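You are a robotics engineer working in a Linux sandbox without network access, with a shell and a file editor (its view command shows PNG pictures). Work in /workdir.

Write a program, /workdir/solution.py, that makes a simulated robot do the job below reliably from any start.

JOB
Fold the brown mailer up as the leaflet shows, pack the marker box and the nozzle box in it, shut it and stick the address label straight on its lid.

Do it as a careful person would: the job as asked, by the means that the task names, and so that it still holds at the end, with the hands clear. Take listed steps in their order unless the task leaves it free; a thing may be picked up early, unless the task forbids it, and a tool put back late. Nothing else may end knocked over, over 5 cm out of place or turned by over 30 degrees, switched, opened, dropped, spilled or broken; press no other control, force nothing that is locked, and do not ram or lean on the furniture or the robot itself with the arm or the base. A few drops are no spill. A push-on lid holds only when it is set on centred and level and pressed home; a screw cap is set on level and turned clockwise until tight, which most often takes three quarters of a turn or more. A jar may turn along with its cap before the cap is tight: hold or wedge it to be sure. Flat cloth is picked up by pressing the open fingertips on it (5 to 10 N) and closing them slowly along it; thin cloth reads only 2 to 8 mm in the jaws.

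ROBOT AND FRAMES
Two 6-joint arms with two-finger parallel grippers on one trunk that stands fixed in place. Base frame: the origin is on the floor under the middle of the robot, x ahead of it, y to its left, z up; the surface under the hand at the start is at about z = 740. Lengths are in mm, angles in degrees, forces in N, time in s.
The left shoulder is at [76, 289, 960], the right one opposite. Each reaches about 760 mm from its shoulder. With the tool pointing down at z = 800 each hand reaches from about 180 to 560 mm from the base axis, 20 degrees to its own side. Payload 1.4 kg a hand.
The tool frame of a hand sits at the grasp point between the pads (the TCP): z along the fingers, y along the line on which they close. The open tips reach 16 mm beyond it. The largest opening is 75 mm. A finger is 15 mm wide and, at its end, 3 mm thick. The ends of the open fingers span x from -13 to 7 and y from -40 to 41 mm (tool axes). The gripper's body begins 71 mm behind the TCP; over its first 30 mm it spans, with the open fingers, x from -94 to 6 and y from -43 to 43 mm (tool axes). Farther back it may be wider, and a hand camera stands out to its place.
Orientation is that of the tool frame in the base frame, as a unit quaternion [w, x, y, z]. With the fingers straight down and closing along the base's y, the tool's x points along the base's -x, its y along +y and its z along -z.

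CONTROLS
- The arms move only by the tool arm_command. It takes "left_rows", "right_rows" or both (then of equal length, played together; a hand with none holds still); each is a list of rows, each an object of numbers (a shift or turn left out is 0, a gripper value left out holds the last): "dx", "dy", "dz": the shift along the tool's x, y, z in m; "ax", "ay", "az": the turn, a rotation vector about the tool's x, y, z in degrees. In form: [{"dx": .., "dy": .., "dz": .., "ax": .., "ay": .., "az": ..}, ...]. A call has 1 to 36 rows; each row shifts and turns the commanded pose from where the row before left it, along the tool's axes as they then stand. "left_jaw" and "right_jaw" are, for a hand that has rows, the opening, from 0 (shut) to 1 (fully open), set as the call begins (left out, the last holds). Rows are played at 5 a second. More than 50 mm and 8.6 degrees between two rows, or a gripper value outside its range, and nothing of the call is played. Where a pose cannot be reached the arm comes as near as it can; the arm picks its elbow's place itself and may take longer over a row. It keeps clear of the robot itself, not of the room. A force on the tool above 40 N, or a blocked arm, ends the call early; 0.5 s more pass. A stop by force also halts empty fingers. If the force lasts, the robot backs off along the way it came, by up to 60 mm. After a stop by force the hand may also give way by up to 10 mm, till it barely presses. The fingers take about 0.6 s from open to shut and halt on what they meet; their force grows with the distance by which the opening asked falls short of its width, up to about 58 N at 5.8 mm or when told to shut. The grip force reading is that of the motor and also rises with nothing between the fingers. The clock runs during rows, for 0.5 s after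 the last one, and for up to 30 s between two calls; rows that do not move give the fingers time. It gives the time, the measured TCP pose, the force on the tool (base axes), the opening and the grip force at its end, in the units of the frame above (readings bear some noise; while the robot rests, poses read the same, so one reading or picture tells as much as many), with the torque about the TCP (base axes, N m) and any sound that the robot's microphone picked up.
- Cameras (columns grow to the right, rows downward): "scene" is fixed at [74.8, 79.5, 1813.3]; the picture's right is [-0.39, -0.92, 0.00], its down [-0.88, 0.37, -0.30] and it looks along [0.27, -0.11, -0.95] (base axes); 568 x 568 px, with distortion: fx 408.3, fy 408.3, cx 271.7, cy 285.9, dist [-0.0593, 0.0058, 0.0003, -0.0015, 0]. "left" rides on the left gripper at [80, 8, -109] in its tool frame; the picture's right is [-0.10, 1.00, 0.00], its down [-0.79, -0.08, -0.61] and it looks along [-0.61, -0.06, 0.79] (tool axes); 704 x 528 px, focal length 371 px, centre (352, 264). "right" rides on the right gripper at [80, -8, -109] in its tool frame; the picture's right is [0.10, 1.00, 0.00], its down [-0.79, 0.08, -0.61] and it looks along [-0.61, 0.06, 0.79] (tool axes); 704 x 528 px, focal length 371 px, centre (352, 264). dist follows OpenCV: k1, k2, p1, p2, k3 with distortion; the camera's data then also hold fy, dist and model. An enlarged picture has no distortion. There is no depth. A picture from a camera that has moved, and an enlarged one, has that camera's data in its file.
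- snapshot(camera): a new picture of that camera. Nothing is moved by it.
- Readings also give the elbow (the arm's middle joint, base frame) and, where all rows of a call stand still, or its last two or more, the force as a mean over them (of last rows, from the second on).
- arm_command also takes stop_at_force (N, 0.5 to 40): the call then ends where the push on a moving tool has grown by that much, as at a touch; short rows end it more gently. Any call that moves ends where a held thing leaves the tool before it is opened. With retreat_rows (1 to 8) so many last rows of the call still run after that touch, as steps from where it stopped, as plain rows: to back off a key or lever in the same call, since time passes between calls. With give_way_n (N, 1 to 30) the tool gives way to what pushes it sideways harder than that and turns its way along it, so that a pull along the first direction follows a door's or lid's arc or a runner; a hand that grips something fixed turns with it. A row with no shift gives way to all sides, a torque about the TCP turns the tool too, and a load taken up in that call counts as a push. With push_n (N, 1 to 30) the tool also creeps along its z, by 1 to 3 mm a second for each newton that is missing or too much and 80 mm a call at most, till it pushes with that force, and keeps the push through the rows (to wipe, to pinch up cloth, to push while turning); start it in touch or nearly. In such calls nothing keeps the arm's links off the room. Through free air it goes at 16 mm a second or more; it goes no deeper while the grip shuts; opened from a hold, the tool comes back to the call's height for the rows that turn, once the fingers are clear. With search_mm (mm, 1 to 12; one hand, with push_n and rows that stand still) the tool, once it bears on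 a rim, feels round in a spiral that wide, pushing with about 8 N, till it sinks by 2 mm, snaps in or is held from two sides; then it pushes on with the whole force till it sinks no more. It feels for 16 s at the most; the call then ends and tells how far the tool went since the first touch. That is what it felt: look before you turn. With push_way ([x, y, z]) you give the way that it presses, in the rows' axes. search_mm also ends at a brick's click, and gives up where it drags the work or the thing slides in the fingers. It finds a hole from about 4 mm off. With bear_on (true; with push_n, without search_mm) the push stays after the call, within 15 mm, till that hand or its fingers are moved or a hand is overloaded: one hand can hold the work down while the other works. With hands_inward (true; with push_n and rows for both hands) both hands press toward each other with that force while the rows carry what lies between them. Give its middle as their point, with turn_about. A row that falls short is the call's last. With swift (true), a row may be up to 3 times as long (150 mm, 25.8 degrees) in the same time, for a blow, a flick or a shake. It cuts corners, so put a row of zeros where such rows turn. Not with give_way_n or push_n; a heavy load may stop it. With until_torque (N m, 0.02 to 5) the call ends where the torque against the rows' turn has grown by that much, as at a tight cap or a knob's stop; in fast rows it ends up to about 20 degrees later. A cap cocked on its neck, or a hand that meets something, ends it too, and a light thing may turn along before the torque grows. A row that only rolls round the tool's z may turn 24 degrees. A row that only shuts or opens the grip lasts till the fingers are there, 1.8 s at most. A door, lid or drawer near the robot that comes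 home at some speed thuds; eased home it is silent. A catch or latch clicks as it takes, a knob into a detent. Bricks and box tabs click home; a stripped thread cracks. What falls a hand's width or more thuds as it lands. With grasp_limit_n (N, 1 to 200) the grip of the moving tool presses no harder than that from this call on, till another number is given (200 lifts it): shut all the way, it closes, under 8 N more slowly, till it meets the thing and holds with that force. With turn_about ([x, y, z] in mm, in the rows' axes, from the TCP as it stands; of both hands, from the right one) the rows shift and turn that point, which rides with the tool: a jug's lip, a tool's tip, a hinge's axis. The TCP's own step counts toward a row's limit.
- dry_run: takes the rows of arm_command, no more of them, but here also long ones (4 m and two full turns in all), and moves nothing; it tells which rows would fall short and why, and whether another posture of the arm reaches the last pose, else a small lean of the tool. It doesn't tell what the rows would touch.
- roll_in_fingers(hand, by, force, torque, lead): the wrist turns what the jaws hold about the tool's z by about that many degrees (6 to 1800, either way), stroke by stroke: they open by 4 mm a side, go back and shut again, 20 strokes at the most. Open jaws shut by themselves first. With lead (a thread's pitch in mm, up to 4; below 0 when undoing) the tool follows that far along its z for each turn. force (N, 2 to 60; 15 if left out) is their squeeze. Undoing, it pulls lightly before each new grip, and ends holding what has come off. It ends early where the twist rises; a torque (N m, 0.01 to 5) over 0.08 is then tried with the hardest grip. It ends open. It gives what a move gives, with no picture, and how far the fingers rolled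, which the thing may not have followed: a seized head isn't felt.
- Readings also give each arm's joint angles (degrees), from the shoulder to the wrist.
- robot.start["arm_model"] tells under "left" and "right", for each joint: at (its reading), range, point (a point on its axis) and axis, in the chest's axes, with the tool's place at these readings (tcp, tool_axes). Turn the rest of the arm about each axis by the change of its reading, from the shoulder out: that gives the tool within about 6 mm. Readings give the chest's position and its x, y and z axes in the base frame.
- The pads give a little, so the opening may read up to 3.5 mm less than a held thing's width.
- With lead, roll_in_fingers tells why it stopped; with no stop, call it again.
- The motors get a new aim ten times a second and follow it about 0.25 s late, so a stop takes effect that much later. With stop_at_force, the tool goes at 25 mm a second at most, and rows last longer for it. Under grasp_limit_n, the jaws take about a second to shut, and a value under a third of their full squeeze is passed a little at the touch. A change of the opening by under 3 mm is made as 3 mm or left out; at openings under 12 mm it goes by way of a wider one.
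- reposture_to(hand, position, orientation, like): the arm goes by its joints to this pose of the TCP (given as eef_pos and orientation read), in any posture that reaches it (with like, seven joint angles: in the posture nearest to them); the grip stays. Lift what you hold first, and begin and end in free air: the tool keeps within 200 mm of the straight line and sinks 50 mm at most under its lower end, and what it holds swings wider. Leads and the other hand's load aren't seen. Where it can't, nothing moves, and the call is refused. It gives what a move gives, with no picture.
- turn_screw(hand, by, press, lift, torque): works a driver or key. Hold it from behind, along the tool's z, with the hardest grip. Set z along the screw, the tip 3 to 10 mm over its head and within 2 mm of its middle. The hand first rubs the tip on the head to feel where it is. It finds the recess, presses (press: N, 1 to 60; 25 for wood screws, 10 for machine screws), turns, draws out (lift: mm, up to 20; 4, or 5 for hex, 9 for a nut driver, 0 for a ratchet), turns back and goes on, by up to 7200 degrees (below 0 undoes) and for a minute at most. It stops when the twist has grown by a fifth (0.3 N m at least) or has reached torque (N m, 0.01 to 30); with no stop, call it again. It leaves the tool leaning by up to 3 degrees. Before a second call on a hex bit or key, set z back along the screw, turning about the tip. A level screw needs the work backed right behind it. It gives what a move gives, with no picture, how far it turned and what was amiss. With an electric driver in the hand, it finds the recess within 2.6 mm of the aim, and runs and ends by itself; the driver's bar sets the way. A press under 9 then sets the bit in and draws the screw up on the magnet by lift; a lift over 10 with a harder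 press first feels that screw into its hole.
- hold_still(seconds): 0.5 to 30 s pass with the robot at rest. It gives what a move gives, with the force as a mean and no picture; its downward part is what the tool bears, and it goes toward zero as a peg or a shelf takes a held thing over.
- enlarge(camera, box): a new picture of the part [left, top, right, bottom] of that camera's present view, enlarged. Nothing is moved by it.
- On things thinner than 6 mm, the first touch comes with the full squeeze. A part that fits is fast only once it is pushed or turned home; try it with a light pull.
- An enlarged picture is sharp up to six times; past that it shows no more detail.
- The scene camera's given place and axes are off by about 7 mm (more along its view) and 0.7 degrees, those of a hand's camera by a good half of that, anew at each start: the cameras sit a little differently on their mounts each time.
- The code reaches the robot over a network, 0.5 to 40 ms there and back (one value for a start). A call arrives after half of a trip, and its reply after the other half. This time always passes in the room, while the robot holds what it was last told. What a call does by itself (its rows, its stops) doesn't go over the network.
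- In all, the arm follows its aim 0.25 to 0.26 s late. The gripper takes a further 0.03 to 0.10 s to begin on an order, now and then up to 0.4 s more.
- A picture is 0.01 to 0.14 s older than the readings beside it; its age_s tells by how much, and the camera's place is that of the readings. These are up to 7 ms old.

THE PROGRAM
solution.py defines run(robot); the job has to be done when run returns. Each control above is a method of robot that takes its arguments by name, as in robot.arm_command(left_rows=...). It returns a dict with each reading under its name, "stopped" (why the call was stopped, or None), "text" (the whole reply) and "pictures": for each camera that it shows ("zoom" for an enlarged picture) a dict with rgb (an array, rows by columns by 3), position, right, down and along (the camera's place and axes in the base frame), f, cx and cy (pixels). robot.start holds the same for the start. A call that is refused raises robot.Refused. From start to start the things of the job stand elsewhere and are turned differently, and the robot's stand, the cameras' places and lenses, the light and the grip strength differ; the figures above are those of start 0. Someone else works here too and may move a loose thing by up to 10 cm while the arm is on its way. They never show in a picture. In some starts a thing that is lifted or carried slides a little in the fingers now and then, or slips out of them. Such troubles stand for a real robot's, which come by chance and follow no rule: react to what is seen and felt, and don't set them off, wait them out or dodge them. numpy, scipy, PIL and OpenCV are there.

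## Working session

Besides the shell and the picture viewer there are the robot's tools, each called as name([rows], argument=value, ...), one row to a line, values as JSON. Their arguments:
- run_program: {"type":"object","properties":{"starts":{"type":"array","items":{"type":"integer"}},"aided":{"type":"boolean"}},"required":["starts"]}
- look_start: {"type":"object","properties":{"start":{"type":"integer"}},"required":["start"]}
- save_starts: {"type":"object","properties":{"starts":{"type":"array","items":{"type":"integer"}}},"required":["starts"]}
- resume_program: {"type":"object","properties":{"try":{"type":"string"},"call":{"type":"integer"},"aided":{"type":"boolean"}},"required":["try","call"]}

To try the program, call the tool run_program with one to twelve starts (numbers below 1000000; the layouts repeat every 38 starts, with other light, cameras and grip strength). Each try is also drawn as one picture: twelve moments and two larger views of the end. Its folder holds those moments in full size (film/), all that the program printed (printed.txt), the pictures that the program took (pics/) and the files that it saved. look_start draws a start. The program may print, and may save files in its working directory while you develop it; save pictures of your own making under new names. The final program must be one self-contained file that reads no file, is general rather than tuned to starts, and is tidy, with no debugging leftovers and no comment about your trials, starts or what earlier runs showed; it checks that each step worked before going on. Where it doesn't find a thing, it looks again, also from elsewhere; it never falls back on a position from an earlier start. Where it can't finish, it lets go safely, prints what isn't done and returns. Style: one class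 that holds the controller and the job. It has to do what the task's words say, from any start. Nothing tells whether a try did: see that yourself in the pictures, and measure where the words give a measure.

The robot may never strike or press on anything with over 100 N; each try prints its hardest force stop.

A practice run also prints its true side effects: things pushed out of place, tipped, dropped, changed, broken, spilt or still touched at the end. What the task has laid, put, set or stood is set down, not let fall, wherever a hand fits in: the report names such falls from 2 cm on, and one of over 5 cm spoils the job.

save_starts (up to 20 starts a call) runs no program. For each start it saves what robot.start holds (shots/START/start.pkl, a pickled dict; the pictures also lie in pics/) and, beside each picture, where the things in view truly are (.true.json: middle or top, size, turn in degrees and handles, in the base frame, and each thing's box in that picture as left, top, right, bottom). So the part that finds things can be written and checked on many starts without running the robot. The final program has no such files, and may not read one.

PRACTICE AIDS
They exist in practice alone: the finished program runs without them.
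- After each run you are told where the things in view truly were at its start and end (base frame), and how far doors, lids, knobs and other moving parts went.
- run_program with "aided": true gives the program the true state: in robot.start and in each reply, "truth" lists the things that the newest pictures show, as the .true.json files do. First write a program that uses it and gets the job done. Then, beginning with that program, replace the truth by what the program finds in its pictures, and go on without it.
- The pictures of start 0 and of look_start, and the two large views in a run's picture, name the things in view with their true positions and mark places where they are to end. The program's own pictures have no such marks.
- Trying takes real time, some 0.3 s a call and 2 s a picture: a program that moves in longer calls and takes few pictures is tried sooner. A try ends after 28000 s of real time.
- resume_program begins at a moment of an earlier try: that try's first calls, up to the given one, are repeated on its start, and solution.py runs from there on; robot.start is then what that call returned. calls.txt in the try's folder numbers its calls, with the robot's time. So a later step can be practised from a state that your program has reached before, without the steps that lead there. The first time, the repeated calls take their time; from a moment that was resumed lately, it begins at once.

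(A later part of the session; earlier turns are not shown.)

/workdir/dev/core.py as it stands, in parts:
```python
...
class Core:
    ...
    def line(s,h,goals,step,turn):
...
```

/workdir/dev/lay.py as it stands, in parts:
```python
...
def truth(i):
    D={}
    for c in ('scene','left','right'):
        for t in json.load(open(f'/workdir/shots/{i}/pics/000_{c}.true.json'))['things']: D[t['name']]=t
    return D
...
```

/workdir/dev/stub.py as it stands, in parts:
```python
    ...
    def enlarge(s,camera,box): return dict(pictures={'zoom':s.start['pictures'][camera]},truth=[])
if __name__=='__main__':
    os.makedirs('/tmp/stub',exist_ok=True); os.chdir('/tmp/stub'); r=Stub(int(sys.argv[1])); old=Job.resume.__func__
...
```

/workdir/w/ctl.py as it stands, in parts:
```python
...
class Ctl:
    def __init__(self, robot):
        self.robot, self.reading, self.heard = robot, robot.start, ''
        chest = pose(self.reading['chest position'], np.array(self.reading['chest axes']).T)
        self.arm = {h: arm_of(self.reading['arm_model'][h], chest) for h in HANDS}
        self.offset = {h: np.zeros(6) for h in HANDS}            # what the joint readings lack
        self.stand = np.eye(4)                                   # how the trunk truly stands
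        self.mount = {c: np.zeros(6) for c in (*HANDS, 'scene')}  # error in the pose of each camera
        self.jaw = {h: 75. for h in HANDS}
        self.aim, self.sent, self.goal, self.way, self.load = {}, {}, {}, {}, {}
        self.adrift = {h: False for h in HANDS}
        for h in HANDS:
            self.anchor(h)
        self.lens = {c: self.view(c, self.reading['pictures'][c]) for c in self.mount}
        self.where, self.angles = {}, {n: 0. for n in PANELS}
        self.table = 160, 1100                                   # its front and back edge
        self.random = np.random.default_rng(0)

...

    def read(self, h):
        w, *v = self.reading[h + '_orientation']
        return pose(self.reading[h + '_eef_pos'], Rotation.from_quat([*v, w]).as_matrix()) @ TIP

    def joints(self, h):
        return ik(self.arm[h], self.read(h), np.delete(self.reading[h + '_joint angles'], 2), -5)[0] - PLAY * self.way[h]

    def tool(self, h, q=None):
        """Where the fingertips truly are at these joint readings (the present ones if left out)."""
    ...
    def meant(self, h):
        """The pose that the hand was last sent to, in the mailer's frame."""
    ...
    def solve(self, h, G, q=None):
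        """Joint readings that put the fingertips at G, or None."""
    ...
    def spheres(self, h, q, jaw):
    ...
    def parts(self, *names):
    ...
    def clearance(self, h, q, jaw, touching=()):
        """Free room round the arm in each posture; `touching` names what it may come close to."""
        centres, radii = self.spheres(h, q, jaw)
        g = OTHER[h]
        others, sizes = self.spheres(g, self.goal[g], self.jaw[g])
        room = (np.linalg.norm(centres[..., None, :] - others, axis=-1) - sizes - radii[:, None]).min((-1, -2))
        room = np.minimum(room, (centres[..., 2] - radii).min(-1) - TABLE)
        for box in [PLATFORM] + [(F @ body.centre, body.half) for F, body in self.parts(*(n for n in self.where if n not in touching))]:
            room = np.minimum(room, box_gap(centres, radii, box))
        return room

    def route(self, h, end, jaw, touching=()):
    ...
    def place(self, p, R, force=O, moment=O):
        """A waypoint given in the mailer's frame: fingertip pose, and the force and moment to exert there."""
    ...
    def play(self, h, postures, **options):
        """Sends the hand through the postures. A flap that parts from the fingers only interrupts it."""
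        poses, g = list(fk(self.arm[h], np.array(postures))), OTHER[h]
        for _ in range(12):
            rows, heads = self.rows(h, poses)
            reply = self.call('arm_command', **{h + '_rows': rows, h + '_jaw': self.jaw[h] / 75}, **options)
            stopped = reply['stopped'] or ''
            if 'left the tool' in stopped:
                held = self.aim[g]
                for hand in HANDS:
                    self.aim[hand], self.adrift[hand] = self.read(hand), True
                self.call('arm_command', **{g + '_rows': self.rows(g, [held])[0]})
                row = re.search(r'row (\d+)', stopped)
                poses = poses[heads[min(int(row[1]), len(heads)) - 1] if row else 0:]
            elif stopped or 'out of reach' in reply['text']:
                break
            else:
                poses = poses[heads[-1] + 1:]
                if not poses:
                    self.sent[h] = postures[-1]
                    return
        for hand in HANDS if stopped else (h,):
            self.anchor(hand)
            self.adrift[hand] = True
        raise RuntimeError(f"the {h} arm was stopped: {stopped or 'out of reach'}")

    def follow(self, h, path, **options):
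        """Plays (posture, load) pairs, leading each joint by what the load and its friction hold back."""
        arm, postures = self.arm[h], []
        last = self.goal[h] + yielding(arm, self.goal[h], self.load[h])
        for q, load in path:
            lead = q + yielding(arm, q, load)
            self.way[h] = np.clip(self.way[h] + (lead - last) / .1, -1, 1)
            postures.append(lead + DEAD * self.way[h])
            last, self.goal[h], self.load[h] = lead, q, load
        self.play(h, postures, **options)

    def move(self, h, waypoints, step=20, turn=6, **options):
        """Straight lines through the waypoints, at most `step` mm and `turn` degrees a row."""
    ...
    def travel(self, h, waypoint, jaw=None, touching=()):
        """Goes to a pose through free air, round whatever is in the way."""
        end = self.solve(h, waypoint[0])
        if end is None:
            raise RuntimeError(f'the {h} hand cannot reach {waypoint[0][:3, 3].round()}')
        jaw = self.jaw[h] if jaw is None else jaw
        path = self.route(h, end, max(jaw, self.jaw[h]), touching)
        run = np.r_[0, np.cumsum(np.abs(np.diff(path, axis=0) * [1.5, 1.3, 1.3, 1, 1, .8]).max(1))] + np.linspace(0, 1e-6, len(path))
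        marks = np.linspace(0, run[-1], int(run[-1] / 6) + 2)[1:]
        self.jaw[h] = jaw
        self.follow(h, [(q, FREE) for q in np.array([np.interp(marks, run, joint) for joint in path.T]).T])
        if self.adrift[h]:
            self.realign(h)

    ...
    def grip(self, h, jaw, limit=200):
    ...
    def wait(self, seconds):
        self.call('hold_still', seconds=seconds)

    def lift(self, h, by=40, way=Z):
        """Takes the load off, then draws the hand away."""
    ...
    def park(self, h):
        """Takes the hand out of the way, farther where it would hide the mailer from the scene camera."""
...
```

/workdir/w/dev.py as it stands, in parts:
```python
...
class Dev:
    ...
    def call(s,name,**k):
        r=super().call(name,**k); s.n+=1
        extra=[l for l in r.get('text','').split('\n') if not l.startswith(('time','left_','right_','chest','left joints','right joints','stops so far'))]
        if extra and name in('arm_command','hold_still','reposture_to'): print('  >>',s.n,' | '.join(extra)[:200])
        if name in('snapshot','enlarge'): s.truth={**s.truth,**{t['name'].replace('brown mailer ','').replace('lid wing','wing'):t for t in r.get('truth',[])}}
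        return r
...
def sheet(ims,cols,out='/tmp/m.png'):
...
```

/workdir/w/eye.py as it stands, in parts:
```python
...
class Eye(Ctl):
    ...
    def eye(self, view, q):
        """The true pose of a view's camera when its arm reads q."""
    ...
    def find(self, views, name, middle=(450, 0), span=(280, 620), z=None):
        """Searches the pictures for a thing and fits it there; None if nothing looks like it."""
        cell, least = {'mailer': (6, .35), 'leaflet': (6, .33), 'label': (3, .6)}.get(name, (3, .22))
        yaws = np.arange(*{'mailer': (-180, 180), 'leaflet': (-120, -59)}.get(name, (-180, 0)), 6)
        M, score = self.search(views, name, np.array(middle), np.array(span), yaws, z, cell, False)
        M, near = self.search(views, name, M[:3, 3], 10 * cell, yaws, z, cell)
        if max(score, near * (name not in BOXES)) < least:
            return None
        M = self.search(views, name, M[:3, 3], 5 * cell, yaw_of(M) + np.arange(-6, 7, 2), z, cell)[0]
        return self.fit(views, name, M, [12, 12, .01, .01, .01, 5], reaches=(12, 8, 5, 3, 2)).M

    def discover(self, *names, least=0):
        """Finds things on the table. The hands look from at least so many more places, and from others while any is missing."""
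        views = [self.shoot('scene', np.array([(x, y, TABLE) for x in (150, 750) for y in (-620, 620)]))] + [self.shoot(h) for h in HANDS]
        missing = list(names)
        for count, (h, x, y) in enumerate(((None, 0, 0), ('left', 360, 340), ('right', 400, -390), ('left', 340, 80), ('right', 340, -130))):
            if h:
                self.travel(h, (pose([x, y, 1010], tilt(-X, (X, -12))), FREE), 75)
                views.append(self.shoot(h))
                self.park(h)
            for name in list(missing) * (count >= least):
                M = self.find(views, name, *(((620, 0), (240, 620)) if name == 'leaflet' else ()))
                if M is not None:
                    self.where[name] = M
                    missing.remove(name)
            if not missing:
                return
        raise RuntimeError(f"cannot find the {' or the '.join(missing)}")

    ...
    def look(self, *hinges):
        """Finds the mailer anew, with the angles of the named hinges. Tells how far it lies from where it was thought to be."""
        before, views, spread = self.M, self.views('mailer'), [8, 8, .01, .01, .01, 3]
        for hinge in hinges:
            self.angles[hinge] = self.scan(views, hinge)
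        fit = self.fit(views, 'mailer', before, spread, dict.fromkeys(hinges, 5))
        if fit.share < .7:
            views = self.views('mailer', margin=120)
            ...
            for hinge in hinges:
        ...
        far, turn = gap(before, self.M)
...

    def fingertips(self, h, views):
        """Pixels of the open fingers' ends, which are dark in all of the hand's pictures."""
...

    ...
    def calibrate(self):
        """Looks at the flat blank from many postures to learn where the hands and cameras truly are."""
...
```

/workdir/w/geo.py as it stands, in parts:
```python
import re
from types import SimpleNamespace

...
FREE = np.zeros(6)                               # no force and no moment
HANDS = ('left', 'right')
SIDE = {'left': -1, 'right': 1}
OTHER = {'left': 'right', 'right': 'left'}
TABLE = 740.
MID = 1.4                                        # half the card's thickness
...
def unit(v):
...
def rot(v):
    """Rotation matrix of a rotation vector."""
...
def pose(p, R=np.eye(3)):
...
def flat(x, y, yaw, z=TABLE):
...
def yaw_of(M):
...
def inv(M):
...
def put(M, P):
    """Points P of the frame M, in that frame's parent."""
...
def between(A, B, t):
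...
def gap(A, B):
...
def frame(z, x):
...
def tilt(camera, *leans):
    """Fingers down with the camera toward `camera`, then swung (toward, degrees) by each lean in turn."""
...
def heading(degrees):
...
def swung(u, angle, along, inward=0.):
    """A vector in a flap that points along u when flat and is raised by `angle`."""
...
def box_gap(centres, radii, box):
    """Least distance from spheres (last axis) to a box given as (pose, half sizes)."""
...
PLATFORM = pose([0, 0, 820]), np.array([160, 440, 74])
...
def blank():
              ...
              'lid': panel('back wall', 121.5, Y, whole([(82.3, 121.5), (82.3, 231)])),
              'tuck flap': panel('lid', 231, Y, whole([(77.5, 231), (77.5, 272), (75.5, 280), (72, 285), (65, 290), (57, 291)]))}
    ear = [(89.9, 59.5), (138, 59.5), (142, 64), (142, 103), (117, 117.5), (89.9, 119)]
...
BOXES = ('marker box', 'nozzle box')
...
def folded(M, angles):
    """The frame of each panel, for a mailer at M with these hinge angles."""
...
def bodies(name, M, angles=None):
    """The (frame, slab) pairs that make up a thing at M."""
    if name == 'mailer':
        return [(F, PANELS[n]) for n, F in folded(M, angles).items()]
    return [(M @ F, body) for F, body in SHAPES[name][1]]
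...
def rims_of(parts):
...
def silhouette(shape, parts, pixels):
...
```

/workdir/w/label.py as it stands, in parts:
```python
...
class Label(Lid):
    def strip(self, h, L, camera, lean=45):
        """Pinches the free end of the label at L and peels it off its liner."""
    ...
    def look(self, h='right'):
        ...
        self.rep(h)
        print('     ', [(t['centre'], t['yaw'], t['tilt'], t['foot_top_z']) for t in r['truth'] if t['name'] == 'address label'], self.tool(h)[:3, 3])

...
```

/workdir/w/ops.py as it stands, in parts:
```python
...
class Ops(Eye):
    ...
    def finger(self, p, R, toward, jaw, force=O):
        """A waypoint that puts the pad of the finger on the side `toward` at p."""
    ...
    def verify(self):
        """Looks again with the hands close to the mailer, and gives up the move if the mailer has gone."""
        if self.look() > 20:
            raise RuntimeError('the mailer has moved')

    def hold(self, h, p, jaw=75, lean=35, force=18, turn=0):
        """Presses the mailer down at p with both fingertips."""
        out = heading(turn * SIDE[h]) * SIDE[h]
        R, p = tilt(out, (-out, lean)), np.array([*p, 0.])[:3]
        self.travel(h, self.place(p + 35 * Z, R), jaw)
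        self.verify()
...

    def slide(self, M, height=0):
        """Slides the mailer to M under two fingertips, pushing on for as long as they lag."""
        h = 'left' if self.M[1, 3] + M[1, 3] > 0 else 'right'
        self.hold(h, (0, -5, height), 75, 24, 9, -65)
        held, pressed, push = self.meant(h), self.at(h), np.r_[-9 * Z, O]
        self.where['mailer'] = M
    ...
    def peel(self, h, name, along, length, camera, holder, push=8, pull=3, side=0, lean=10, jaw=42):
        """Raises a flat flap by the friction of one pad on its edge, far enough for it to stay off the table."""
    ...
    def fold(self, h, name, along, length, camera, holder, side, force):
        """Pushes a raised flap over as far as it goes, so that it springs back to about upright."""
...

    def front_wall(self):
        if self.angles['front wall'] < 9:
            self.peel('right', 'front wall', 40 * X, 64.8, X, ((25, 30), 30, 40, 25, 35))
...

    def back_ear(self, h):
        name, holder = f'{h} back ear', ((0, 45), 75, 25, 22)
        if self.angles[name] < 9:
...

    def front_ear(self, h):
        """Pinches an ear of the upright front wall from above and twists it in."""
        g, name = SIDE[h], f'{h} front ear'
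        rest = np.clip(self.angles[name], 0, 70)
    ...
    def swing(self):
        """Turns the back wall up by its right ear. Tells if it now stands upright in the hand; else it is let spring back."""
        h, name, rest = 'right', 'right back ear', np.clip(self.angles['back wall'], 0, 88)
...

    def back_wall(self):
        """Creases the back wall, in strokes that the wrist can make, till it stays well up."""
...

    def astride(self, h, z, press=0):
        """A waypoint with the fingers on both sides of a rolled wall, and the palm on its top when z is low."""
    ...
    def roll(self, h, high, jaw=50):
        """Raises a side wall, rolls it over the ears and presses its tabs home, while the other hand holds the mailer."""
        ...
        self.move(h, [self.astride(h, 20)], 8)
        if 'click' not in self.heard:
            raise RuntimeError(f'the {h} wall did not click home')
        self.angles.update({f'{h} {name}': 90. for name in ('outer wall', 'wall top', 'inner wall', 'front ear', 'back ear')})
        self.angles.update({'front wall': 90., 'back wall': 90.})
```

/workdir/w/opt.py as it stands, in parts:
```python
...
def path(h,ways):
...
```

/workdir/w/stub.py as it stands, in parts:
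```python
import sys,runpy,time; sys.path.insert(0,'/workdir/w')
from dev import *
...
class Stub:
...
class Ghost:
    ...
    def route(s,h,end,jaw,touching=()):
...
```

```bash
cd /workdir && python - <<'E'
s=open('w/geo.py').read()
s=s.replace("import re\n","import copy\nimport re\n",1)
s=s.replace("    if name == 'mailer':\n        return np.clip((red","    if name in ('mailer', 'board'):\n        return np.clip((red")
open('w/geo.py','w').write(s)

s=open('w/ctl.py').read()
s=s.replace("""        self.robot, self.reading, self.heard = robot, robot.start, ''
""","""        self.robot, self.reading, self.heard = robot, robot.start, ''
        self.dry = None                                          # in a rehearsal: what may be touched, and the least room so far
""")
s=s.replace("""    def read(self, h):""","""    def expect(self, fact, trouble):
        if not (fact or self.dry):
            raise RuntimeError(trouble)

    def read(self, h):""")
s=s.replace("""    def joints(self, h):
""","""    def joints(self, h):
        if self.dry:
            return self.goal[h]
""")
s=s.replace("""        room = np.minimum(room, (centres[..., 2] - radii).min(-1) - TABLE)
        for box in [PLATFORM] + [(F @ body.centre, body.half) for F, body in self.parts(*(n for n in self.where if n not in touching))]:
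            room = np.minimum(room, box_gap(centres, radii, box))
        return room
""","""        if 'table' not in touching:
            room = np.minimum(room, (centres[..., 2] - radii).min(-1) - TABLE)
        for box in [PLATFORM] + self.obstacles(touching):
            room = np.minimum(room, box_gap(centres, radii, box))
        return room

    def obstacles(self, but):
        return [(F @ body.centre, body.half) for F, body in self.parts(*(name for name in self.where if name not in but))]

    def rehearse(self, M, touching, action, *arguments):
        \"\"\"The least room that the arms would have for an action with the mailer at M; nothing moves.\"\"\"
        ghost = copy.copy(self)
        for name in ('where', 'angles', 'goal', 'way', 'load', 'jaw'):
            setattr(ghost, name, dict(getattr(self, name)))
        ghost.where['mailer'], ghost.dry = M, SimpleNamespace(touching=('mailer', 'table', *touching), room=99)
        try:
            getattr(ghost, action)(*arguments)
        except RuntimeError:
            return -99
        return ghost.dry.room
""")
s=s.replace("""        poses, g = list(""","""        if self.dry:
            return
        poses, g = list(""")
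s=s.replace("""        self.play(h, postures, **options)

    def move""","""        if self.dry:
            self.dry.room = min(self.dry.room, self.clearance(h, np.array([q for q, _ in path]), self.jaw[h], self.dry.touching).min(),
                                box_gap(*self.spheres(h, np.array(postures), self.jaw[h]), PLATFORM).min())
        self.play(h, postures, **options)

    def move""")
s=s.replace("""        path = self.route(h, end, max(jaw, self.jaw[h]), touching)
""","""        path = np.array([end, end]) if self.dry else self.route(h, end, max(jaw, self.jaw[h]), touching)
""")
s=s.replace("        if self.adrift[h]:\n            self.realign","        if self.adrift[h] and not self.dry:\n            self.realign")
s=s.replace("""        self.call('hold_still', seconds=seconds)""","""        if not self.dry:
            self.call('hold_still', seconds=seconds)""")
open('w/ctl.py','w').write(s)

s=open('w/eye.py').read()
s=s.replace("""        before, views, spread =""","""        if self.dry:
            return 0
        before, views, spread =""")
s=s.replace("{'mailer': (6, .35), 'leaflet': (6, .33), 'label': (3, .6)}","{'mailer': (6, .35), 'leaflet': (6, .33), 'board': (4, .3), 'label': (3, .6)}")
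s=s.replace("""                M = self.find(views, name, *(((620, 0), (240, 620)) if name == 'leaflet' else ()))
""","""                near = {'leaflet': ((620, 0), (240, 620)), 'board': (self.where.get(BOXES[0], np.eye(4))[:2, 3], (140, 140))}
                M = self.find(views, name, *near.get(name, ()))
""")
s=s.replace("""    def fingertips""","""    def locate(self, name, cameras):
        \"\"\"Finds a small thing anew near its last place, and gives up the move if it has gone.\"\"\"
        if not self.dry:
            before = self.where[name]
            M = self.find(self.views(name, cameras, 40), name, before[:2, 3], (45, 45), before[2, 3])
            self.expect(M is not None, f'the {name} is not where it was')
            self.where[name] = M = M if M[:3, 0] @ before[:3, 0] > 0 else M @ flat(0, 0, 180, 0)
            self.expect(gap(M, before)[0] < 25 and gap(M, before)[1] < 20, f'the {name} has moved')

    def fingertips""")
open('w/eye.py','w').write(s)

s=open('w/ops.py').read()
s=s.replace('''        if self.look() > 20:
            raise RuntimeError('the mailer has moved')
''','''        self.expect(self.look() < 20, 'the mailer has moved')
''')
s=s.replace('''        out = heading(turn * SIDE[h]) * SIDE[h]
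        R, p = tilt(out, (-out, lean)), np.array([*p, 0.])[:3]
''','''        p = np.array([*p, 0.])[:3]
        for lean, turn in ((lean, turn), (max(lean, 34), turn), (40, turn), (40, min(turn, -20))):
            out = heading(turn * SIDE[h]) * SIDE[h]
            R = tilt(out, (-out, lean))
            if self.solve(h, self.M @ pose(p + 35 * Z - 15 * out, R)) is not None:
                break
''')
i=s.index("    def front_wall"); j=s.index("    def astride")
s=s[:i]+'''    def front_wall(self, h):
        u = SIDE[h] * X
        if self.angles['front wall'] < 9:
            self.peel(h, 'front wall', 40 * u, 64.8, u, (25 * u + 30 * Y, 30, 40, 25, 35))
            self.lift(OTHER[h])
        self.fold(h, 'front wall', 68 * u, 64.8, u, (28 * Y - 15 * u, 40, 40, 20, 20), 25, 4.5)

    def back_ear(self, h):
        name, holder = f'{h} back ear', (45 * Y, 75, 25, 22)
        if self.angles[name] < 9:
            self.peel(h, name, 82 * Y, 52.1, -Y, holder, 7.5, 2, 10, 16, 28)
            holder = None
        self.fold(h, name, 84 * Y, 52.1, -Y, holder, 12, 2.5)

    def front_ear(self, side, h):
        """Pinches an ear of the upright front wall from above and twists it in."""
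        g, name = SIDE[side], f'{side} front ear'
        rest = np.clip(self.angles[name], 0, 70)
        skew = max(0, 20 - rest)

        def way(ear, wall=86, high=0, skew=0):
            up = swung(-Y, wall, 1)
            p = np.array([g * 89.9, -56.4, MID]) + up * (38 + high) + rot(up * g * ear) @ X * g * 28
            return self.place(p, frame(-up, rot(up * g * (ear + skew)) @ X * -g))

        self.hold(OTHER[h], (-SIDE[h] * 165, 5), force=15)
        self.travel(h, way(rest, self.angles['front wall'], 50, skew), 32)
        self.verify()
        self.move(h, [way(rest, self.angles['front wall'], 0, skew)], 10)
        self.settle(h, 1.5)
        self.pinch(h, name, 25)
        self.move(h, [way(a) for a in np.linspace(rest + skew, 150, 14)], turn=5)
        self.wait(8)
        self.move(h, [way(a) for a in (135, 120, 105, 90, 85)])
        self.grip(h, 25)
        self.move(h, [way(85, high=55)])
        self.angles[name] = 85.

    def pinch(self, h, name, limit=200, least=1.):
        self.expect(self.grip(h, 0, limit) > least, f'the {h} hand missed the {name}')

    def swing(self, h, keep=False):
        """Turns the back wall up by an ear, as far as the wrist goes. Unless it is kept, it is let spring back."""
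        g, name, rest = SIDE[h], f'{h} back ear', np.clip(self.angles['back wall'], 0, 88)
        slant = 42 if keep else min(rest, 42)
        top = 48 + slant

        def way(b, press=0, high=0):
            F = folded(np.eye(4), {'back wall': b, name: self.angles[name]})[name]
            z, x = F[:3, :3] @ heading(slant * g) * -g, F[:3, :3] @ rot(Z * slant * g) @ -Y
            p = put(F, [g * (89.9 + 22), 56.4 + 26, MID]) - z * high
            return self.place(p, frame(z, x), -press * Z, X * press * (56.6 + p[1]))

        self.travel(h, way(rest, high=55), 26)
        self.verify()
        self.move(h, [way(rest)], 10)
        self.settle(h, 1.5)
        self.pinch(h, name)
        self.move(h, [way(b, min(3, .2 * (b - rest)) if rest < 5 else 2 * (b - rest) / (top - rest)) for b in np.linspace(rest, top, 10)[1:]], turn=3)
        self.angles['back wall'] = top
        if not keep:
            self.wait(8)
            self.angles['back wall'] = end = max(rest, .65 * (top - 13))
            self.move(h, [way(b, 2 * (b - end) / (top - end)) for b in np.linspace(top, end, 5)[1:]], turn=4)
            self.grip(h, 26)
            self.move(h, [way(end, high=55)])

    def back_wall(self, h):
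        """Creases the back wall, stroke by stroke, till it stays well up."""
        self.hold(OTHER[h], (-30 * SIDE[h], -10), 50, 30, 15)
        for _ in range(5):
            if self.angles['back wall'] < 39:
                self.swing(h)
                self.look('back wall')

    def side_wall(self, h):
        """Locks a side wall. The other hand holds the back wall up by its ear, or the mailer by the wall that is locked."""
        g = OTHER[h]
        if g in self.locked:
            self.travel(g, self.astride(g, 90), 34)
            self.verify()
            self.move(g, [self.astride(g, 45), self.astride(g, 22)], 10)
            self.settle(g, 2)
            self.pinch(g, f'{g} wall', least=4)
        else:
            self.swing(g, True)
        self.roll(h, 28 if g in self.locked else 36)

'''+s[j:]
s=s.replace('''        if 'click' not in self.heard:
            raise RuntimeError(f'the {h} wall did not click home')
''','''        self.expect('click' in self.heard, f'the {h} wall did not click home')
        self.locked += (h,)
''')
s=s.replace('''    def slide(self, M, height=0):
        """Slides the mailer to M under two fingertips, pushing on for as long as they lag."""
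        h = 'left' if self.M[1, 3] + M[1, 3] > 0 else 'right'
        self.hold(h, (0, -5, height), 75, 24, 9, -65)
''','''    def slide(self, h, M):
        """Slides the mailer to M under two fingertips, pushing on for as long as they lag."""
        if self.angles['lid'] > 80:
            self.hold(h, (0, 0, 65), 75, 24, 9, -65)
        elif self.angles['front wall'] > 40:
            self.hold(h, (0, -5, 20 * len(self.packed)), 40 if self.packed else 60, 12, 9, -20)
        else:
            self.hold(h, (0, -5), 75, 24, 9, -65)
''')
s=s.replace("self.hold(h, p, jaw=75","self.hold(h, p, jaw=75")
open('w/ops.py','w').write(s)
s=open('w/ctl.py').read()
s=s.replace("""        self.table = 160""","""        self.locked, self.packed, self.labelled = (), (), False
        self.table = 160""")
open('w/ctl.py','w').write(s)
E
cat > w/lid.py <<'E'
from ops import *


class Lid(Ops):
    def pack(self, name, h, lean, end):
        """Takes a box by its long sides and lays it in the mailer, on what is there already."""
        u, floor = SIDE[h] * X, 2 * MID + 20 * len(self.packed)

        def taking(high):
            camera = end * self.where[name][:3, 0]
            return pose(self.where[name][:3, 3] + (high - 5) * Z, tilt(camera, (-camera, lean))), FREE

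        def laying(p, press=0):
            return self.place(p, tilt(u, (-u, lean), (Y, 7)), -press * Z)

        self.travel(h, taking(70), 75)
        self.locate(name, [h])
        self.move(h, [taking(25)])
        self.settle(h, 1.5)
        self.move(h, [taking(0)], 8)
        self.pinch(h, name, 20, 38)
        self.move(h, [taking(45), laying(190 * u - 20 * Y + 90 * Z)])
        self.expect(self.reading[h + '_width'] > 38, f'the {name} has slipped out')
        self.look()
        self.move(h, [laying(190 * u - 20 * Y + 90 * Z), laying([0, -12, 90])])
        self.settle(h, 1.5)
        self.expect(self.reading[h + '_width'] > 38, f'the {name} has slipped out')
        self.move(h, [laying([0, -2, floor + 20]), laying([0, -2, floor + 8], 2)], 8)
        self.grip(h, 57)
        self.move(h, [laying([0, -14, 90])], 10)
        self.where[name] = self.M @ pose([0, -2, floor + 10])
        self.locate(name, [h])
        del self.where[name]
        self.packed += (name,)

    def wing(self, h):
        """Pushes a wing of the upright lid round from behind as far as it goes, while the other hand holds the tray down."""
        u, name = SIDE[h] * X, f'{h} wing'
        rest = np.clip(self.angles[name], 0, 75)

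        def way(a, push=0, off=0, high=0):
            along, behind = rot(-SIDE[h] * a * Z) @ u, rot(-SIDE[h] * a * Z) @ Y
            p = 82.3 * u + (56.4 - 1.5 * push * behind[1]) * Y + (112 + high) * Z + 40 * along + (6 + off) * behind
            R = tilt(heading(-90 - 20 * SIDE[h]), (Y, np.interp(a, (0, 75, 150), (-10, 10, 46))), (-u, 52))
            return self.place(p, R, -push * behind)

        self.hold(OTHER[h], -10 * u - 5 * Y + 43 * Z, 0, 35, 15, -68)
        self.travel(h, way(rest, off=16, high=20), 0)
        self.verify()
        self.move(h, [way(rest, off=10)], 8)
        self.settle(h, 1.5)
        self.move(h, [way(rest, 1)] + [way(a, 3 if 50 < a < 120 else 4) for a in np.linspace(rest + 10, 155, 11)], 6)
        self.wait(8)
        self.move(h, [way(a, 4 * (a - 80) / 75) for a in (140, 120, 100, 80)] + [way(80, off=20)], 10)
        self.angles[name] = 90.

    def crease(self, h, top=75):
        """Pinches the tuck flap and turns it forward."""
        u, rest = SIDE[h] * X, np.clip(self.angles['tuck flap'], 0, 30)

        def way(t, back=0, press=0):
            F = folded(np.eye(4), {'back wall': 90, 'tuck flap': t})['tuck flap']
            R = F[:3, :3] @ frame(rot(Z * -SIDE[h] * 35) @ -Y, u)
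            return self.place(put(F, 40 * u + (231 + 18) * Y + MID * Z) - back * R[:, 2], R, press * (-Z - .3 * Y))

        self.travel(h, way(rest, 60), 36)
        self.verify()
        self.move(h, [way(rest, 50)])
        self.settle(h, 1.5)
        self.move(h, [way(rest)], 10)
        self.pinch(h, 'tuck flap', 30)
        self.move(h, [way(t, 0, 6) for t in np.linspace(rest, top, 9)], turn=4)
        self.wait(8)
        self.angles['tuck flap'] = rest = .65 * (top - 13)
        self.move(h, [way(t, 0, 6 * (t - rest) / (top - rest)) for t in np.linspace(top, rest, 4)[1:]])
        self.grip(h, 26)
        self.move(h, [way(rest, 60)])

    def shut(self, h):
        """Combs the tuck flap down, takes it and the lid between the fingers, steers it behind the front wall and presses the lid home."""
        u, rest = SIDE[h] * X, self.angles['tuck flap']

        def comb(t, push=0, high=0):
            lid = np.interp(t, (25, 65, 90, 125), (0, 6, 6, 0))
            F = folded(np.eye(4), {'back wall': 90, 'lid': lid, 'tuck flap': t})['tuck flap']
            R = tilt(u, (-u, 30), (Y, np.interp(t, (37, 125), (12, 0))))
            return self.finger(put(F, 20 * u + (231 + 44) * Y) + high * Z, R, -Y, 66, push * F[:3, 2])

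        def corner(lid, press, lean, depth=36):
            F = folded(np.eye(4), {'back wall': 90, 'lid': lid})['lid']
            R = tilt(u, (-u, np.interp(lid, (0, 60), (30, 15))), (Y, lean))
            return self.finger(put(F, 20 * u + (231 - depth) * Y), R, Y, self.jaw[h], np.interp(lid, (0, 15, 25), (0, 1.5, 0)) * F[:3, 2] - press * Z)

        self.travel(h, comb(rest, high=25), 66)
        self.verify()
        self.move(h, [comb(rest, high=22)])
        self.settle(h, 1.5)
        self.move(h, [comb(rest)] + [comb(t, np.interp(t, (rest, 100), (0, 3.5))) for t in np.linspace(rest, 115, 7)[1:]], 8)
        self.jaw[h] = 38
        self.move(h, [corner(0, 4, -8)], 6, grasp_limit_n=200)
        self.move(h, [corner(a, np.interp(a, (15, 30, 50), (5, 3, 2)), .65 * a - 8) for a in (8, 16, 25, 36, 48, 60, 70)], 15, 8)
        for a, self.jaw[h], lean in ((74, 42, 32), (76, 50, 24), (78, 60, 16), (80, 72, 10)):
            self.move(h, [corner(a, 3.5, lean, 32)], 15, 8)
        self.move(h, [corner(a, press, 6, 28) for a, press in ((86, 4), (90, 8), (90, 14))], 5)
        self.wait(8)
        self.lift(h, 50)
        self.angles.update({'lid': 90., 'tuck flap': 90.})

    def label(self, h, end):
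        """Peels the label off its feeder by its free end and rolls it onto the lid, far end first."""
        g = OTHER[h]

        def taking(y, z, lean=55):
            R = tilt(end * X, (Y, lean))
            return self.where['label'] @ pose(y * Y + z * Z + swung(Y, lean, self.jaw[h] / 2), R), FREE

        def laying(n, high=0):
            p = np.array([22, .34 * n - 23, 66.5 + .75 * n + high])
            return self.place(p + swung(Y, 46, self.jaw[h] / 2), tilt(end * X, (Y, 46)))

        def pressing(y, z, force=0):
            return self.place([22, y, z], tilt(-SIDE[h] * X, (SIDE[h] * X, 28)), -force * Z)

        self.jaw[h] = 40
        self.travel(h, taking(-60, 40))
        self.locate('label', ['scene', h])
        self.move(h, [taking(-55, 5), taking(-48, -14)], 10)
        self.settle(h)
        self.move(h, [taking(-30, -14), taking(-29, 2), taking(-21, 4)], 3)
        for self.jaw[h] in (27, 14):
            self.move(h, [taking(-21, 4)], 4)
        self.jaw[h] = 0
        self.move(h, [taking(-21, 4)] * 4, 2, grasp_limit_n=6)
        self.pinch(h, 'label', 6, .2)
        self.move(h, [taking(.23 * n - 21, .64 * n) for n in (20, 35, 50, 64)] + [taking(-6, 80)], 4)
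        self.expect(self.reading[h + '_width'] > .2, 'the label has slipped out')
        self.move(h, [laying(67, 45)])
        self.travel(g, self.place([-5 * SIDE[h], 28, 135], pressing(0, 0)[0][:3, :3] @ np.eye(3)) if 0 else pressing(28, 150), 0)
        self.look()
        self.move(h, [laying(67, 45), laying(67, 12)], 8)
        self.settle(h)
        self.move(h, [laying(n) for n in (64, 45, 25, 8)], 4)
        self.move(g, [pressing(25, 80)])
        self.settle(g)
        self.move(g, [pressing(25, 70), pressing(25, 68, 8)], 6)
        self.jaw[h] = 14
        self.move(h, [laying(8)] * 2)
        self.move(h, [self.place(np.array([22, -70, 76]) + swung(Y, 46, 7), tilt(end * X, (Y, 46)))], 5)
        self.labelled = True
        self.lift(h, 50)
        self.lift(g, 20)
E
cat > w/job.py <<'E'
from lid import *


class Job(Lid):
    # ---- the job

    def room(self, M):
        """Free room round the mailer, were it to stand at M."""
        points = rims_of(bodies('mailer', M, self.angles))[0]
        feet = points[points[:, 2] < TABLE + 5]
        feet = feet[np.abs(put(inv(M), feet)[:, 0]) < 95]
        return min(feet[:, 0].min() - self.table[0] - 15, *(box_gap(points, 0, box) for box in self.obstacles(['mailer'])))

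    def arrange(self, ways, touching):
        """The first of these ways that is open where the mailer stands; it is slid elsewhere if none is."""
        spots = [(x, y, yaw) for x in range(380, 501, 20) for y in range(-240, 121, 30) for yaw in range(-130, -49, 10)]
        spots.sort(key=lambda p: np.linalg.norm((np.array(p) - (404, 0, -90)) * (1.5, .6, 4)))
        for _ in range(4):
            here = self.room(self.M)
            for way in ways:
                if here > 0 and self.rehearse(self.M, touching, *way) > 0:
                    return way
            for M in (flat(*spot) for spot in spots):
                if self.room(M) > 10 and min(self.room(between(self.M, M, t)) for t in np.linspace(0, 1, 9)) > min(3, here - 2):
                    if any(self.rehearse(M, touching, *way) > 8 for way in ways):
                        hands = [h for h in sorted(HANDS, key=lambda h: SIDE[h] * (M + self.M)[1, 3]) if self.rehearse(self.M, (), 'slide', h, M) > 0]
                        if hands:
                            break
            else:
                break
            self.slide(hands[0], M)
            self.withdraw()
            self.look()
        raise RuntimeError('there is no place for the mailer')

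    def withdraw(self):
        """Lets go, draws the hands back along their fingers and parks them."""
        for h in sorted(HANDS, key=lambda h: np.linalg.norm(self.load[h])):
            if self.clearance(h, self.goal[h], self.jaw[h]) < 10:
                if self.jaw[h] == 0 and self.reading[h + '_width'] > 1:
                    self.grip(h, min(75, self.reading[h + '_width'] + 14))
                way = unit(.5 * Z - self.meant(h)[:3, 2])
                self.lift(h, 60, way if self.rehearse(self.M, (), 'lift', h, 60, way) > -99 else Z)
        for h in sorted(HANDS, key=lambda h: -self.tool(h)[2, 3]):
            self.park(h)

    def steps(self):
        """The steps that are not done: the name of each, the hinges that it turns, and the ways to do it."""
        angle, both = self.angles, ('right', 'left')
        if not self.locked:
            if angle['front wall'] < 72:
                yield 'raise the front wall', ['front wall'], [('front_wall', h) for h in both]
            for h in both:
                if angle[f'{h} back ear'] < 72:
                    yield f'fold the {h} back ear', [f'{h} back ear'], [('back_ear', h)]
            for h in both:
                if angle[f'{h} front ear'] < 72:
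                    yield f'fold the {h} front ear', [f'{h} front ear', 'front wall'], [('front_ear', h, g) for g in (h, OTHER[h])]
            if angle['back wall'] < 38:
                yield 'raise the back wall', ['back wall'], [('back_wall', h) for h in both]
        for count in range(len(self.locked), 2):
            hinges = [f'{h} {name}' for h in HANDS if h not in self.locked for name in ('outer wall', 'wall top', 'inner wall')]
            yield f"lock the {('first', 'second')[count]} side wall", ['back wall'] + hinges, [('side_wall', h) for h in HANDS if h not in self.locked]
        for name in BOXES:
            if name not in self.packed:
                yield f'pack the {name}', [], [('pack', name, h, lean, end) for h in HANDS for lean in (10, 20, 0, 30) for end in (1, -1)]
        if angle['lid'] < 84:
            for h in both:
                if angle[f'{h} wing'] < 80:
                    yield f'fold the {h} wing', [f'{h} wing'], [('wing', h)]
            if angle['tuck flap'] < 25:
                yield 'crease the tuck flap', ['tuck flap'], [('crease', h) for h in both]
            yield 'shut the lid', ['lid'], [('shut', h) for h in both]
        if not self.labelled:
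            yield 'stick the label on', [], [('label', h, end) for h in both for end in (1, -1)]

    def prepare(self):
        for h in HANDS:
            self.park(h)
        self.discover('mailer', 'leaflet')
        for h in HANDS:
            self.park(h)
        self.calibrate()
        self.discover('leaflet', 'label', *BOXES, 'board', least=2)
        self.where['feeder'] = self.where['label']

    def step(self, name, hinges, ways):
        touching = {'pack': (*BOXES, 'board'), 'label': ('label', 'feeder')}.get(ways[0][0], ())
        try:
            action, *arguments = self.arrange(ways, touching)
            getattr(self, action)(*arguments)
        except RuntimeError as trouble:
            print(f'{name}: {trouble}')
        self.withdraw()
        self.look(*hinges)

    def work(self):
        tries = []
        while (step := next(self.steps(), None)) and tries.count(step[0]) < 4:
            tries.append(step[0])
            self.step(*step)
E
cat > /tmp/plan.py <<'E'
import sys,json; sys.path.insert(0,'/workdir/w')
from stub import *
from job import *
def truth(i):
    D={}
    for c in ('scene','left','right'):
        for t in json.load(open(f'/workdir/shots/{i}/pics/000_{c}.true.json'))['things']: D[t['name']]=t
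    return D
class J(Job):
    def look(s,*a): return 0
    def locate(s,*a): pass
    def settle(s,*a): pass
    def expect(s,*a): pass
    def joints(s,h): return s.goal[h] if hasattr(s,'log') else super().joints(h)
    def play(s,h,p,**k): s.sent[h]=p[-1]; s.reading={**s.reading,h+'_width':max(s.jaw[h],2)}
    def call(s,*a,**k): pass
    def slide(s,h,M):
        super().slide(h,M)
        if not s.dry: s.log.append('[%s %d,%d,%d]'%(h[0],*M[:2,3],round(yaw_of(M))))
    def arrange(s,ways,t):
        w=super().arrange(ways,t); k=ways.index(w); s.log.append(''.join(x[0] for x in w[0].split('_'))+(str(k) if k else '')); return w
    def step(s,name,hinges,ways):
        import io,contextlib
        o=io.StringIO()
        with contextlib.redirect_stdout(o): super().step(name,hinges,ways)
        if o.getvalue(): raise RuntimeError(o.getvalue().strip())
def setup(k):
    r=Stub(k); s=J(r); s.log=[]; T=truth(k); W=pickle.load(open(f'/tmp/ov{k}.pkl','rb'))[1]
    f=lambda n,dy,z: flat(*T[n]['centre'][:2],T[n]['yaw']+dy,z)
    s.where={'mailer':f('brown mailer',0,740)}; m=s.M[:2,3]
    s.where['leaflet']=W.get('leaflet',flat(m[0]+200,m[1]+370,-90))
    for n in BOXES: s.where[n]=f(n,90,758)
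    s.where['board']=between(*(s.where[n] for n in BOXES),.5); s.where['board'][2,3]=744
    s.where['label']=s.where['feeder']=f('address label',0,815) if 'address label' in T else flat(380,-400,-90,815)
    s.table=(min(262,m[0]-150),1100)
    for h in HANDS: s.park(h)
    return s
if __name__=='__main__':
  for k in map(int,sys.argv[1:]):
    t=time.time(); s=setup(k); o='(%d,%d,%d) r%d'%(*s.M[:2,3],yaw_of(s.M),s.room(s.M))
    try: s.work()
    except RuntimeError as e: s.log.append(f'FAIL {e}')
    print(k,o,' '.join(s.log),'%.0fs'%(time.time()-t),flush=True)
E
python /tmp/plan.py 35 0 32
```

```text
35 (408,-31,-90) r10 fw be be fe [r 380,-30,-90] fe bw sw [l 400,30,-90] sw p p w w c s l 11s
0 (382,-150,-122) r-14 [r 400,-90,-100] fw1 be be fe fe bw sw [r 400,0,-90] sw p1 p1 w w c s [r 420,-30,-80] l1 13s
32 (284,-226,-83) r3 FAIL raise the front wall: there is no place for the mailer 1s
```

```bash
cd /workdir; mkdir -p t && cp /tmp/plan.py /tmp/a.py /tmp/feas.py t/; (python /tmp/plan.py $(seq 1 18) > /tmp/c1.txt &  python /tmp/plan.py $(seq 19 37) > /tmp/c2.txt; wait; cat /tmp/c1.txt /tmp/c2.txt)
```

```text
Still running in the background as job /tmp/bash_jobs.1000/46e374d798c0 (pid 7464).
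```

```bash
cat /tmp/c1.txt /tmp/c2.txt
```

```text
1 (477,57,-64) r16 fw [l 400,0,-90] be be fe fe bw sw sw p FAIL pack the nozzle box: there is no place for the mailer 294s
2 (400,-154,-84) r0 fw1 [r 400,-120,-120] be [r 380,-180,-100] be fe fe bw sw [r 380,-30,-90] sw p1 p1 w w c s l 13s
3 (424,-50,-106) r6 [r 440,0,-110] fw1 [l 380,30,-90] be be fe [l 400,0,-100] fe bw sw [l 420,90,-80] sw p1 p1 [l 400,0,-90] w w c s l 16s
4 (272,5,-93) r9 FAIL raise the front wall: there is no place for the mailer 24s
5 (365,-44,-100) r0 [r 400,-60,-90] fw be be fe [r 400,0,-110] fe bw [l 400,0,-90] sw [l 400,30,-90] sw p p w w c s FAIL stick the label on: there is no place for the mailer 112s
6 (455,-174,-108) r31 fw1 [r 400,-150,-90] be be fe [r 400,-150,-100] fe bw sw sw p3 p3 [r 400,0,-90] w w c s [r 420,-30,-80] l1 10s
7 (429,-138,-102) r15 fw1 be [r 400,-60,-90] be fe fe bw sw sw p p [r 400,0,-90] w w c s l 8s
8 (418,-154,-105) r1 fw1 be [r 400,-120,-100] be fe [r 400,-90,-110] fe bw sw [r 400,0,-90] sw p p w w c s [r 420,-30,-80] l1 16s
9 (487,-97,-113) r0 fw1 [r 400,-60,-90] be be fe fe bw sw sw p1 p1 [r 400,0,-90] w w c s l 9s
10 (368,-25,-88) r10 [r 400,-30,-90] fw be be fe fe bw sw [l 400,30,-90] sw p1 p1 w w c s [l 420,-30,-80] l1 10s
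11 (427,43,-113) r4 fw1 be [l 400,0,-90] be fe fe bw sw [l 400,30,-90] sw p p w w c s [l 420,-30,-80] l1 12s
12 (472,-11,-118) r15 fw1 be [r 400,0,-90] be fe fe bw sw sw p1 p1 w w c s l 9s
13 (287,113,-102) r-1 FAIL raise the front wall: there is no place for the mailer 5s
14 (368,-129,-77) r-2 [r 400,-60,-100] fw1 be be fe fe bw sw sw p p w [r 380,0,-90] w c s [r 420,-30,-80] l1 13s
15 (352,-96,-88) r10 [r 400,-60,-100] fw1 be be fe fe bw sw sw p1 p1 w [r 400,-30,-90] w c s l 8s
16 (282,-9,-119) r-14 [l 400,-60,-90] fw be be fe [r 380,-30,-100] fe bw sw [r 400,0,-90] sw p1 p1 w [l 400,0,-80] w c1 s [r 420,-30,-80] l1 13s
17 (476,15,-119) r4 fw1 be [r 400,-90,-100] be fe fe bw sw sw p p w [r 400,0,-90] w c s l 8s
19 (425,-7,-122) r-1 [r 420,0,-90] fw be be fe fe bw sw [l 400,60,-90] sw p p w [l 400,0,-90] w c s l 12s
20 (431,-94,-68) r8 fw [r 400,-60,-90] be be fe fe bw sw sw p1 p1 [r 400,0,-90] w w c s [r 420,-30,-80] l1 15s
21 (368,-92,-80) r0 [r 400,-120,-90] fw1 be be fe fe bw sw [r 400,0,-90] sw p1 p1 w w c s [r 420,-30,-80] l1 13s
22 (467,-180,-100) r47 fw1 [r 400,-120,-90] be be fe fe bw sw sw p p [r 400,0,-90] w w c s l 13s
23 (365,56,-93) r9 [l 400,0,-90] fw be be fe fe bw sw [l 380,0,-90] sw p1 p1 w w c s l 15s
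24 (447,-25,-54) r19 fw [r 400,0,-90] be be fe fe bw sw sw p p w w c s l 9s
25 (470,5,-96) r8 [l 420,0,-90] fw be be fe fe bw sw sw FAIL pack the marker box: there is no place for the mailer 293s
26 (473,-37,-119) r14 fw1 [r 400,0,-90] be be fe fe bw sw [l 380,0,-90] sw p1 p1 w w c s l 13s
27 (443,-13,-119) r2 fw1 be [r 400,0,-90] be fe fe bw sw sw p p w w c s l 8s
28 (367,80,-109) r-8 [l 400,0,-90] fw be be fe [l 400,0,-100] fe bw sw [l 400,90,-80] sw p p [l 400,0,-90] w w c s [r 420,-30,-80] l1 22s
29 (370,-145,-105) r-4 [r 400,-120,-100] fw1 be [r 380,-120,-100] be fe fe bw sw [r 400,0,-90] sw p1 p1 w [l 380,0,-90] w c s l 13s
30 (356,-171,-113) r-10 [r 400,-120,-90] fw1 be be fe [r 380,-120,-110] fe bw [r 400,-120,-90] sw [r 400,0,-90] sw p p w [l 400,0,-80] w c1 s [r 420,-30,-80] l1 16s
31 (325,-120,-73) r-6 [r 400,-120,-90] fw1 be FAIL fold the left back ear: there is no place for the mailer 5s
32 (284,-226,-83) r3 FAIL raise the front wall: there is no place for the mailer 1s
33 (430,-177,-100) r6 fw1 [r 400,-120,-110] be [r 380,-150,-100] be fe fe bw sw [r 400,0,-90] sw p1 p1 w w c s l 10s
34 (376,-113,-96) r5 [r 400,-90,-90] fw be be fe fe bw sw sw p p [r 400,0,-90] w w c s l 8s
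35 (408,-31,-90) r10 fw be be fe [r 380,-30,-90] fe bw sw [l 400,30,-90] sw p p w w c s l 9s
36 (448,85,-124) r17 [l 420,-30,-90] fw be be fe [l 400,30,-90] fe bw sw [l 400,60,-90] sw p1 p1 w [l 400,0,-90] w c s l 11s
37 (380,-65,-96) r5 [r 400,-60,-90] fw be be fe fe bw sw [r 400,0,-90] sw p p w [l 380,0,-90] w c s [r 420,-30,-80] l1 14s
```

```bash
cd /workdir && kill -- -$(cat /tmp/bash_jobs.1000/46e374d798c0/pid); cat > t/top.py <<'E'
import sys; sys.path.insert(0,'/workdir/t')
from plan import *
def top(s,extra=(),tag=''):
    im=np.full((330,520,3),255,'u1'); px=lambda P: np.c_[(620-P[:,1])*.42,(900-P[:,0])*.42]
    for n,c in (('leaflet',(200,200,150)),('board',(200,170,100)),('feeder',(60,60,60)),('marker box',(255,120,0)),('nozzle box',(0,150,150)),('mailer',(170,120,60))):
        if n in s.where: im[silhouette(im.shape[:2],s.parts(n)[::-1][:(1 if n=='leaflet' else 99)],px)>0]=c
    for M in extra:
        m=silhouette(im.shape[:2],bodies('mailer',M,s.angles),px); im[cv2.morphologyEx(m,cv2.MORPH_GRADIENT,np.ones((2,2),'u1'))>0]=(255,0,0)
    for x in(160,s.table[0]): cv2.line(im,(0,int((900-x)*.42)),(520,int((900-x)*.42)),(0,0,255))
    cv2.line(im,(260,0),(260,330),(200,200,200)); cv2.putText(im,tag,(3,14),0,.5,(0,0,0),1); return im
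if __name__=='__main__':
    ims=[]
    for k in map(int,sys.argv[1:]):
        s=setup(k); c=[(s.room(flat(x,y,w)),x,y,w) for x in (360,380,400) for y in range(-240,121,20) for w in range(-130,-49,10)]
        print(k,[ (x,)+tuple(np.round(max(q for q in c if q[1]==x))[[0,2,3]].astype(int).tolist()) for x in(360,380,400)])
        ims.append(top(s,[flat(*max(q for q in c if q[1]==380)[1:])],str(k)))
    sheet(ims,3)
E
python t/top.py 4 13 31 32 18 16
```

```text
4 [(360, 67, -40, -110), (380, 50, -60, -110), (400, 38, -40, -100)]
13 [(360, 43, 80, -110), (380, 36, 60, -110), (400, 25, 60, -100)]
31 [(360, 18, -100, -100), (380, 18, -120, -90), (400, 20, -120, -90)]
32 [(360, 11, -200, -110), (380, 0, -140, -100), (400, 0, -140, -100)]
18 [(360, 59, 20, -100), (380, 50, 20, -90), (400, 45, 20, -90)]
16 [(360, 53, -60, -110), (380, 47, -60, -100), (400, 47, -60, -100)]bash: kill: (-7464) - No such process
```

View /tmp/m.png

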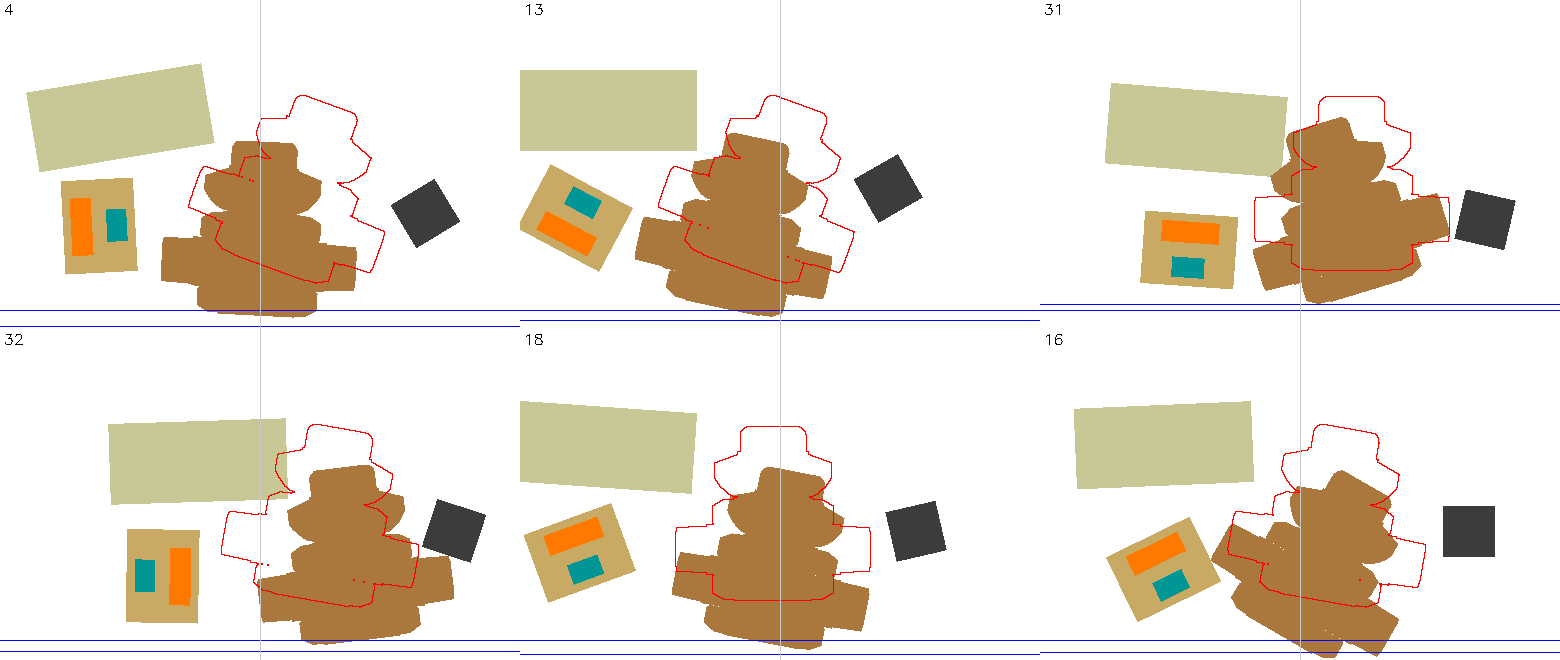

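```bash
cd /workdir && cat > /tmp/e.py <<'E'
import sys; sys.path.insert(0,'/workdir/t')
from plan import *
for k in range(38):
    s=setup(k); h='right'; o=[]; del s.where['mailer']; s.where['mailer']=flat(400,200,-90)
    for end in(1,-1):
        r=[]
        for y,z,jaw in((-60,40,40),(-55,5,40),(-48,-14,40),(-30,-14,40),(-21,4,0),(-6,80,0)):
            G=s.where['label']@pose(y*Y+z*Z+swung(Y,55,jaw/2),tilt(end*X,(Y,55))); q=s.solve(h,G)
            r.append(None if q is None else round(s.clearance(h,q,jaw,('label','feeder','table','mailer'))))
        o.append(r)
    if min(v if v is not None else -99 for v in o[1])<25: print(k,s.where['label'][:2,3],round(yaw_of(s.where['label'])),o)
E
timeout 200 python /tmp/e.py
```

```text
3 [ 443. -287.] -115 [[92, 88, 80, 87, 87, 92], [None, None, None, 51, 51, 92]]
4 [ 358. -413.] -59 [[None, None, None, None, None, None], [35, 8, 8, 23, 21, 73]]
5 [ 354. -411.] -68 [[None, None, None, None, None, None], [34, 6, 5, 22, 20, 73]]
16 [ 380. -400.] -90 [[None, None, None, None, None, 87], [47, 20, 14, 31, 29, 89]]
27 [ 561. -268.] -129 [[80, 77, 74, 73, 74, 80], [None, None, None, None, None, None]]
31 [ 338. -429.] -103 [[None, None, None, None, None, 71], [11, None, None, None, None, 60]]
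32 [ 384. -447.] -108 [[None, None, None, 28, 29, 90], [46, 19, 13, 28, 27, 87]]
```

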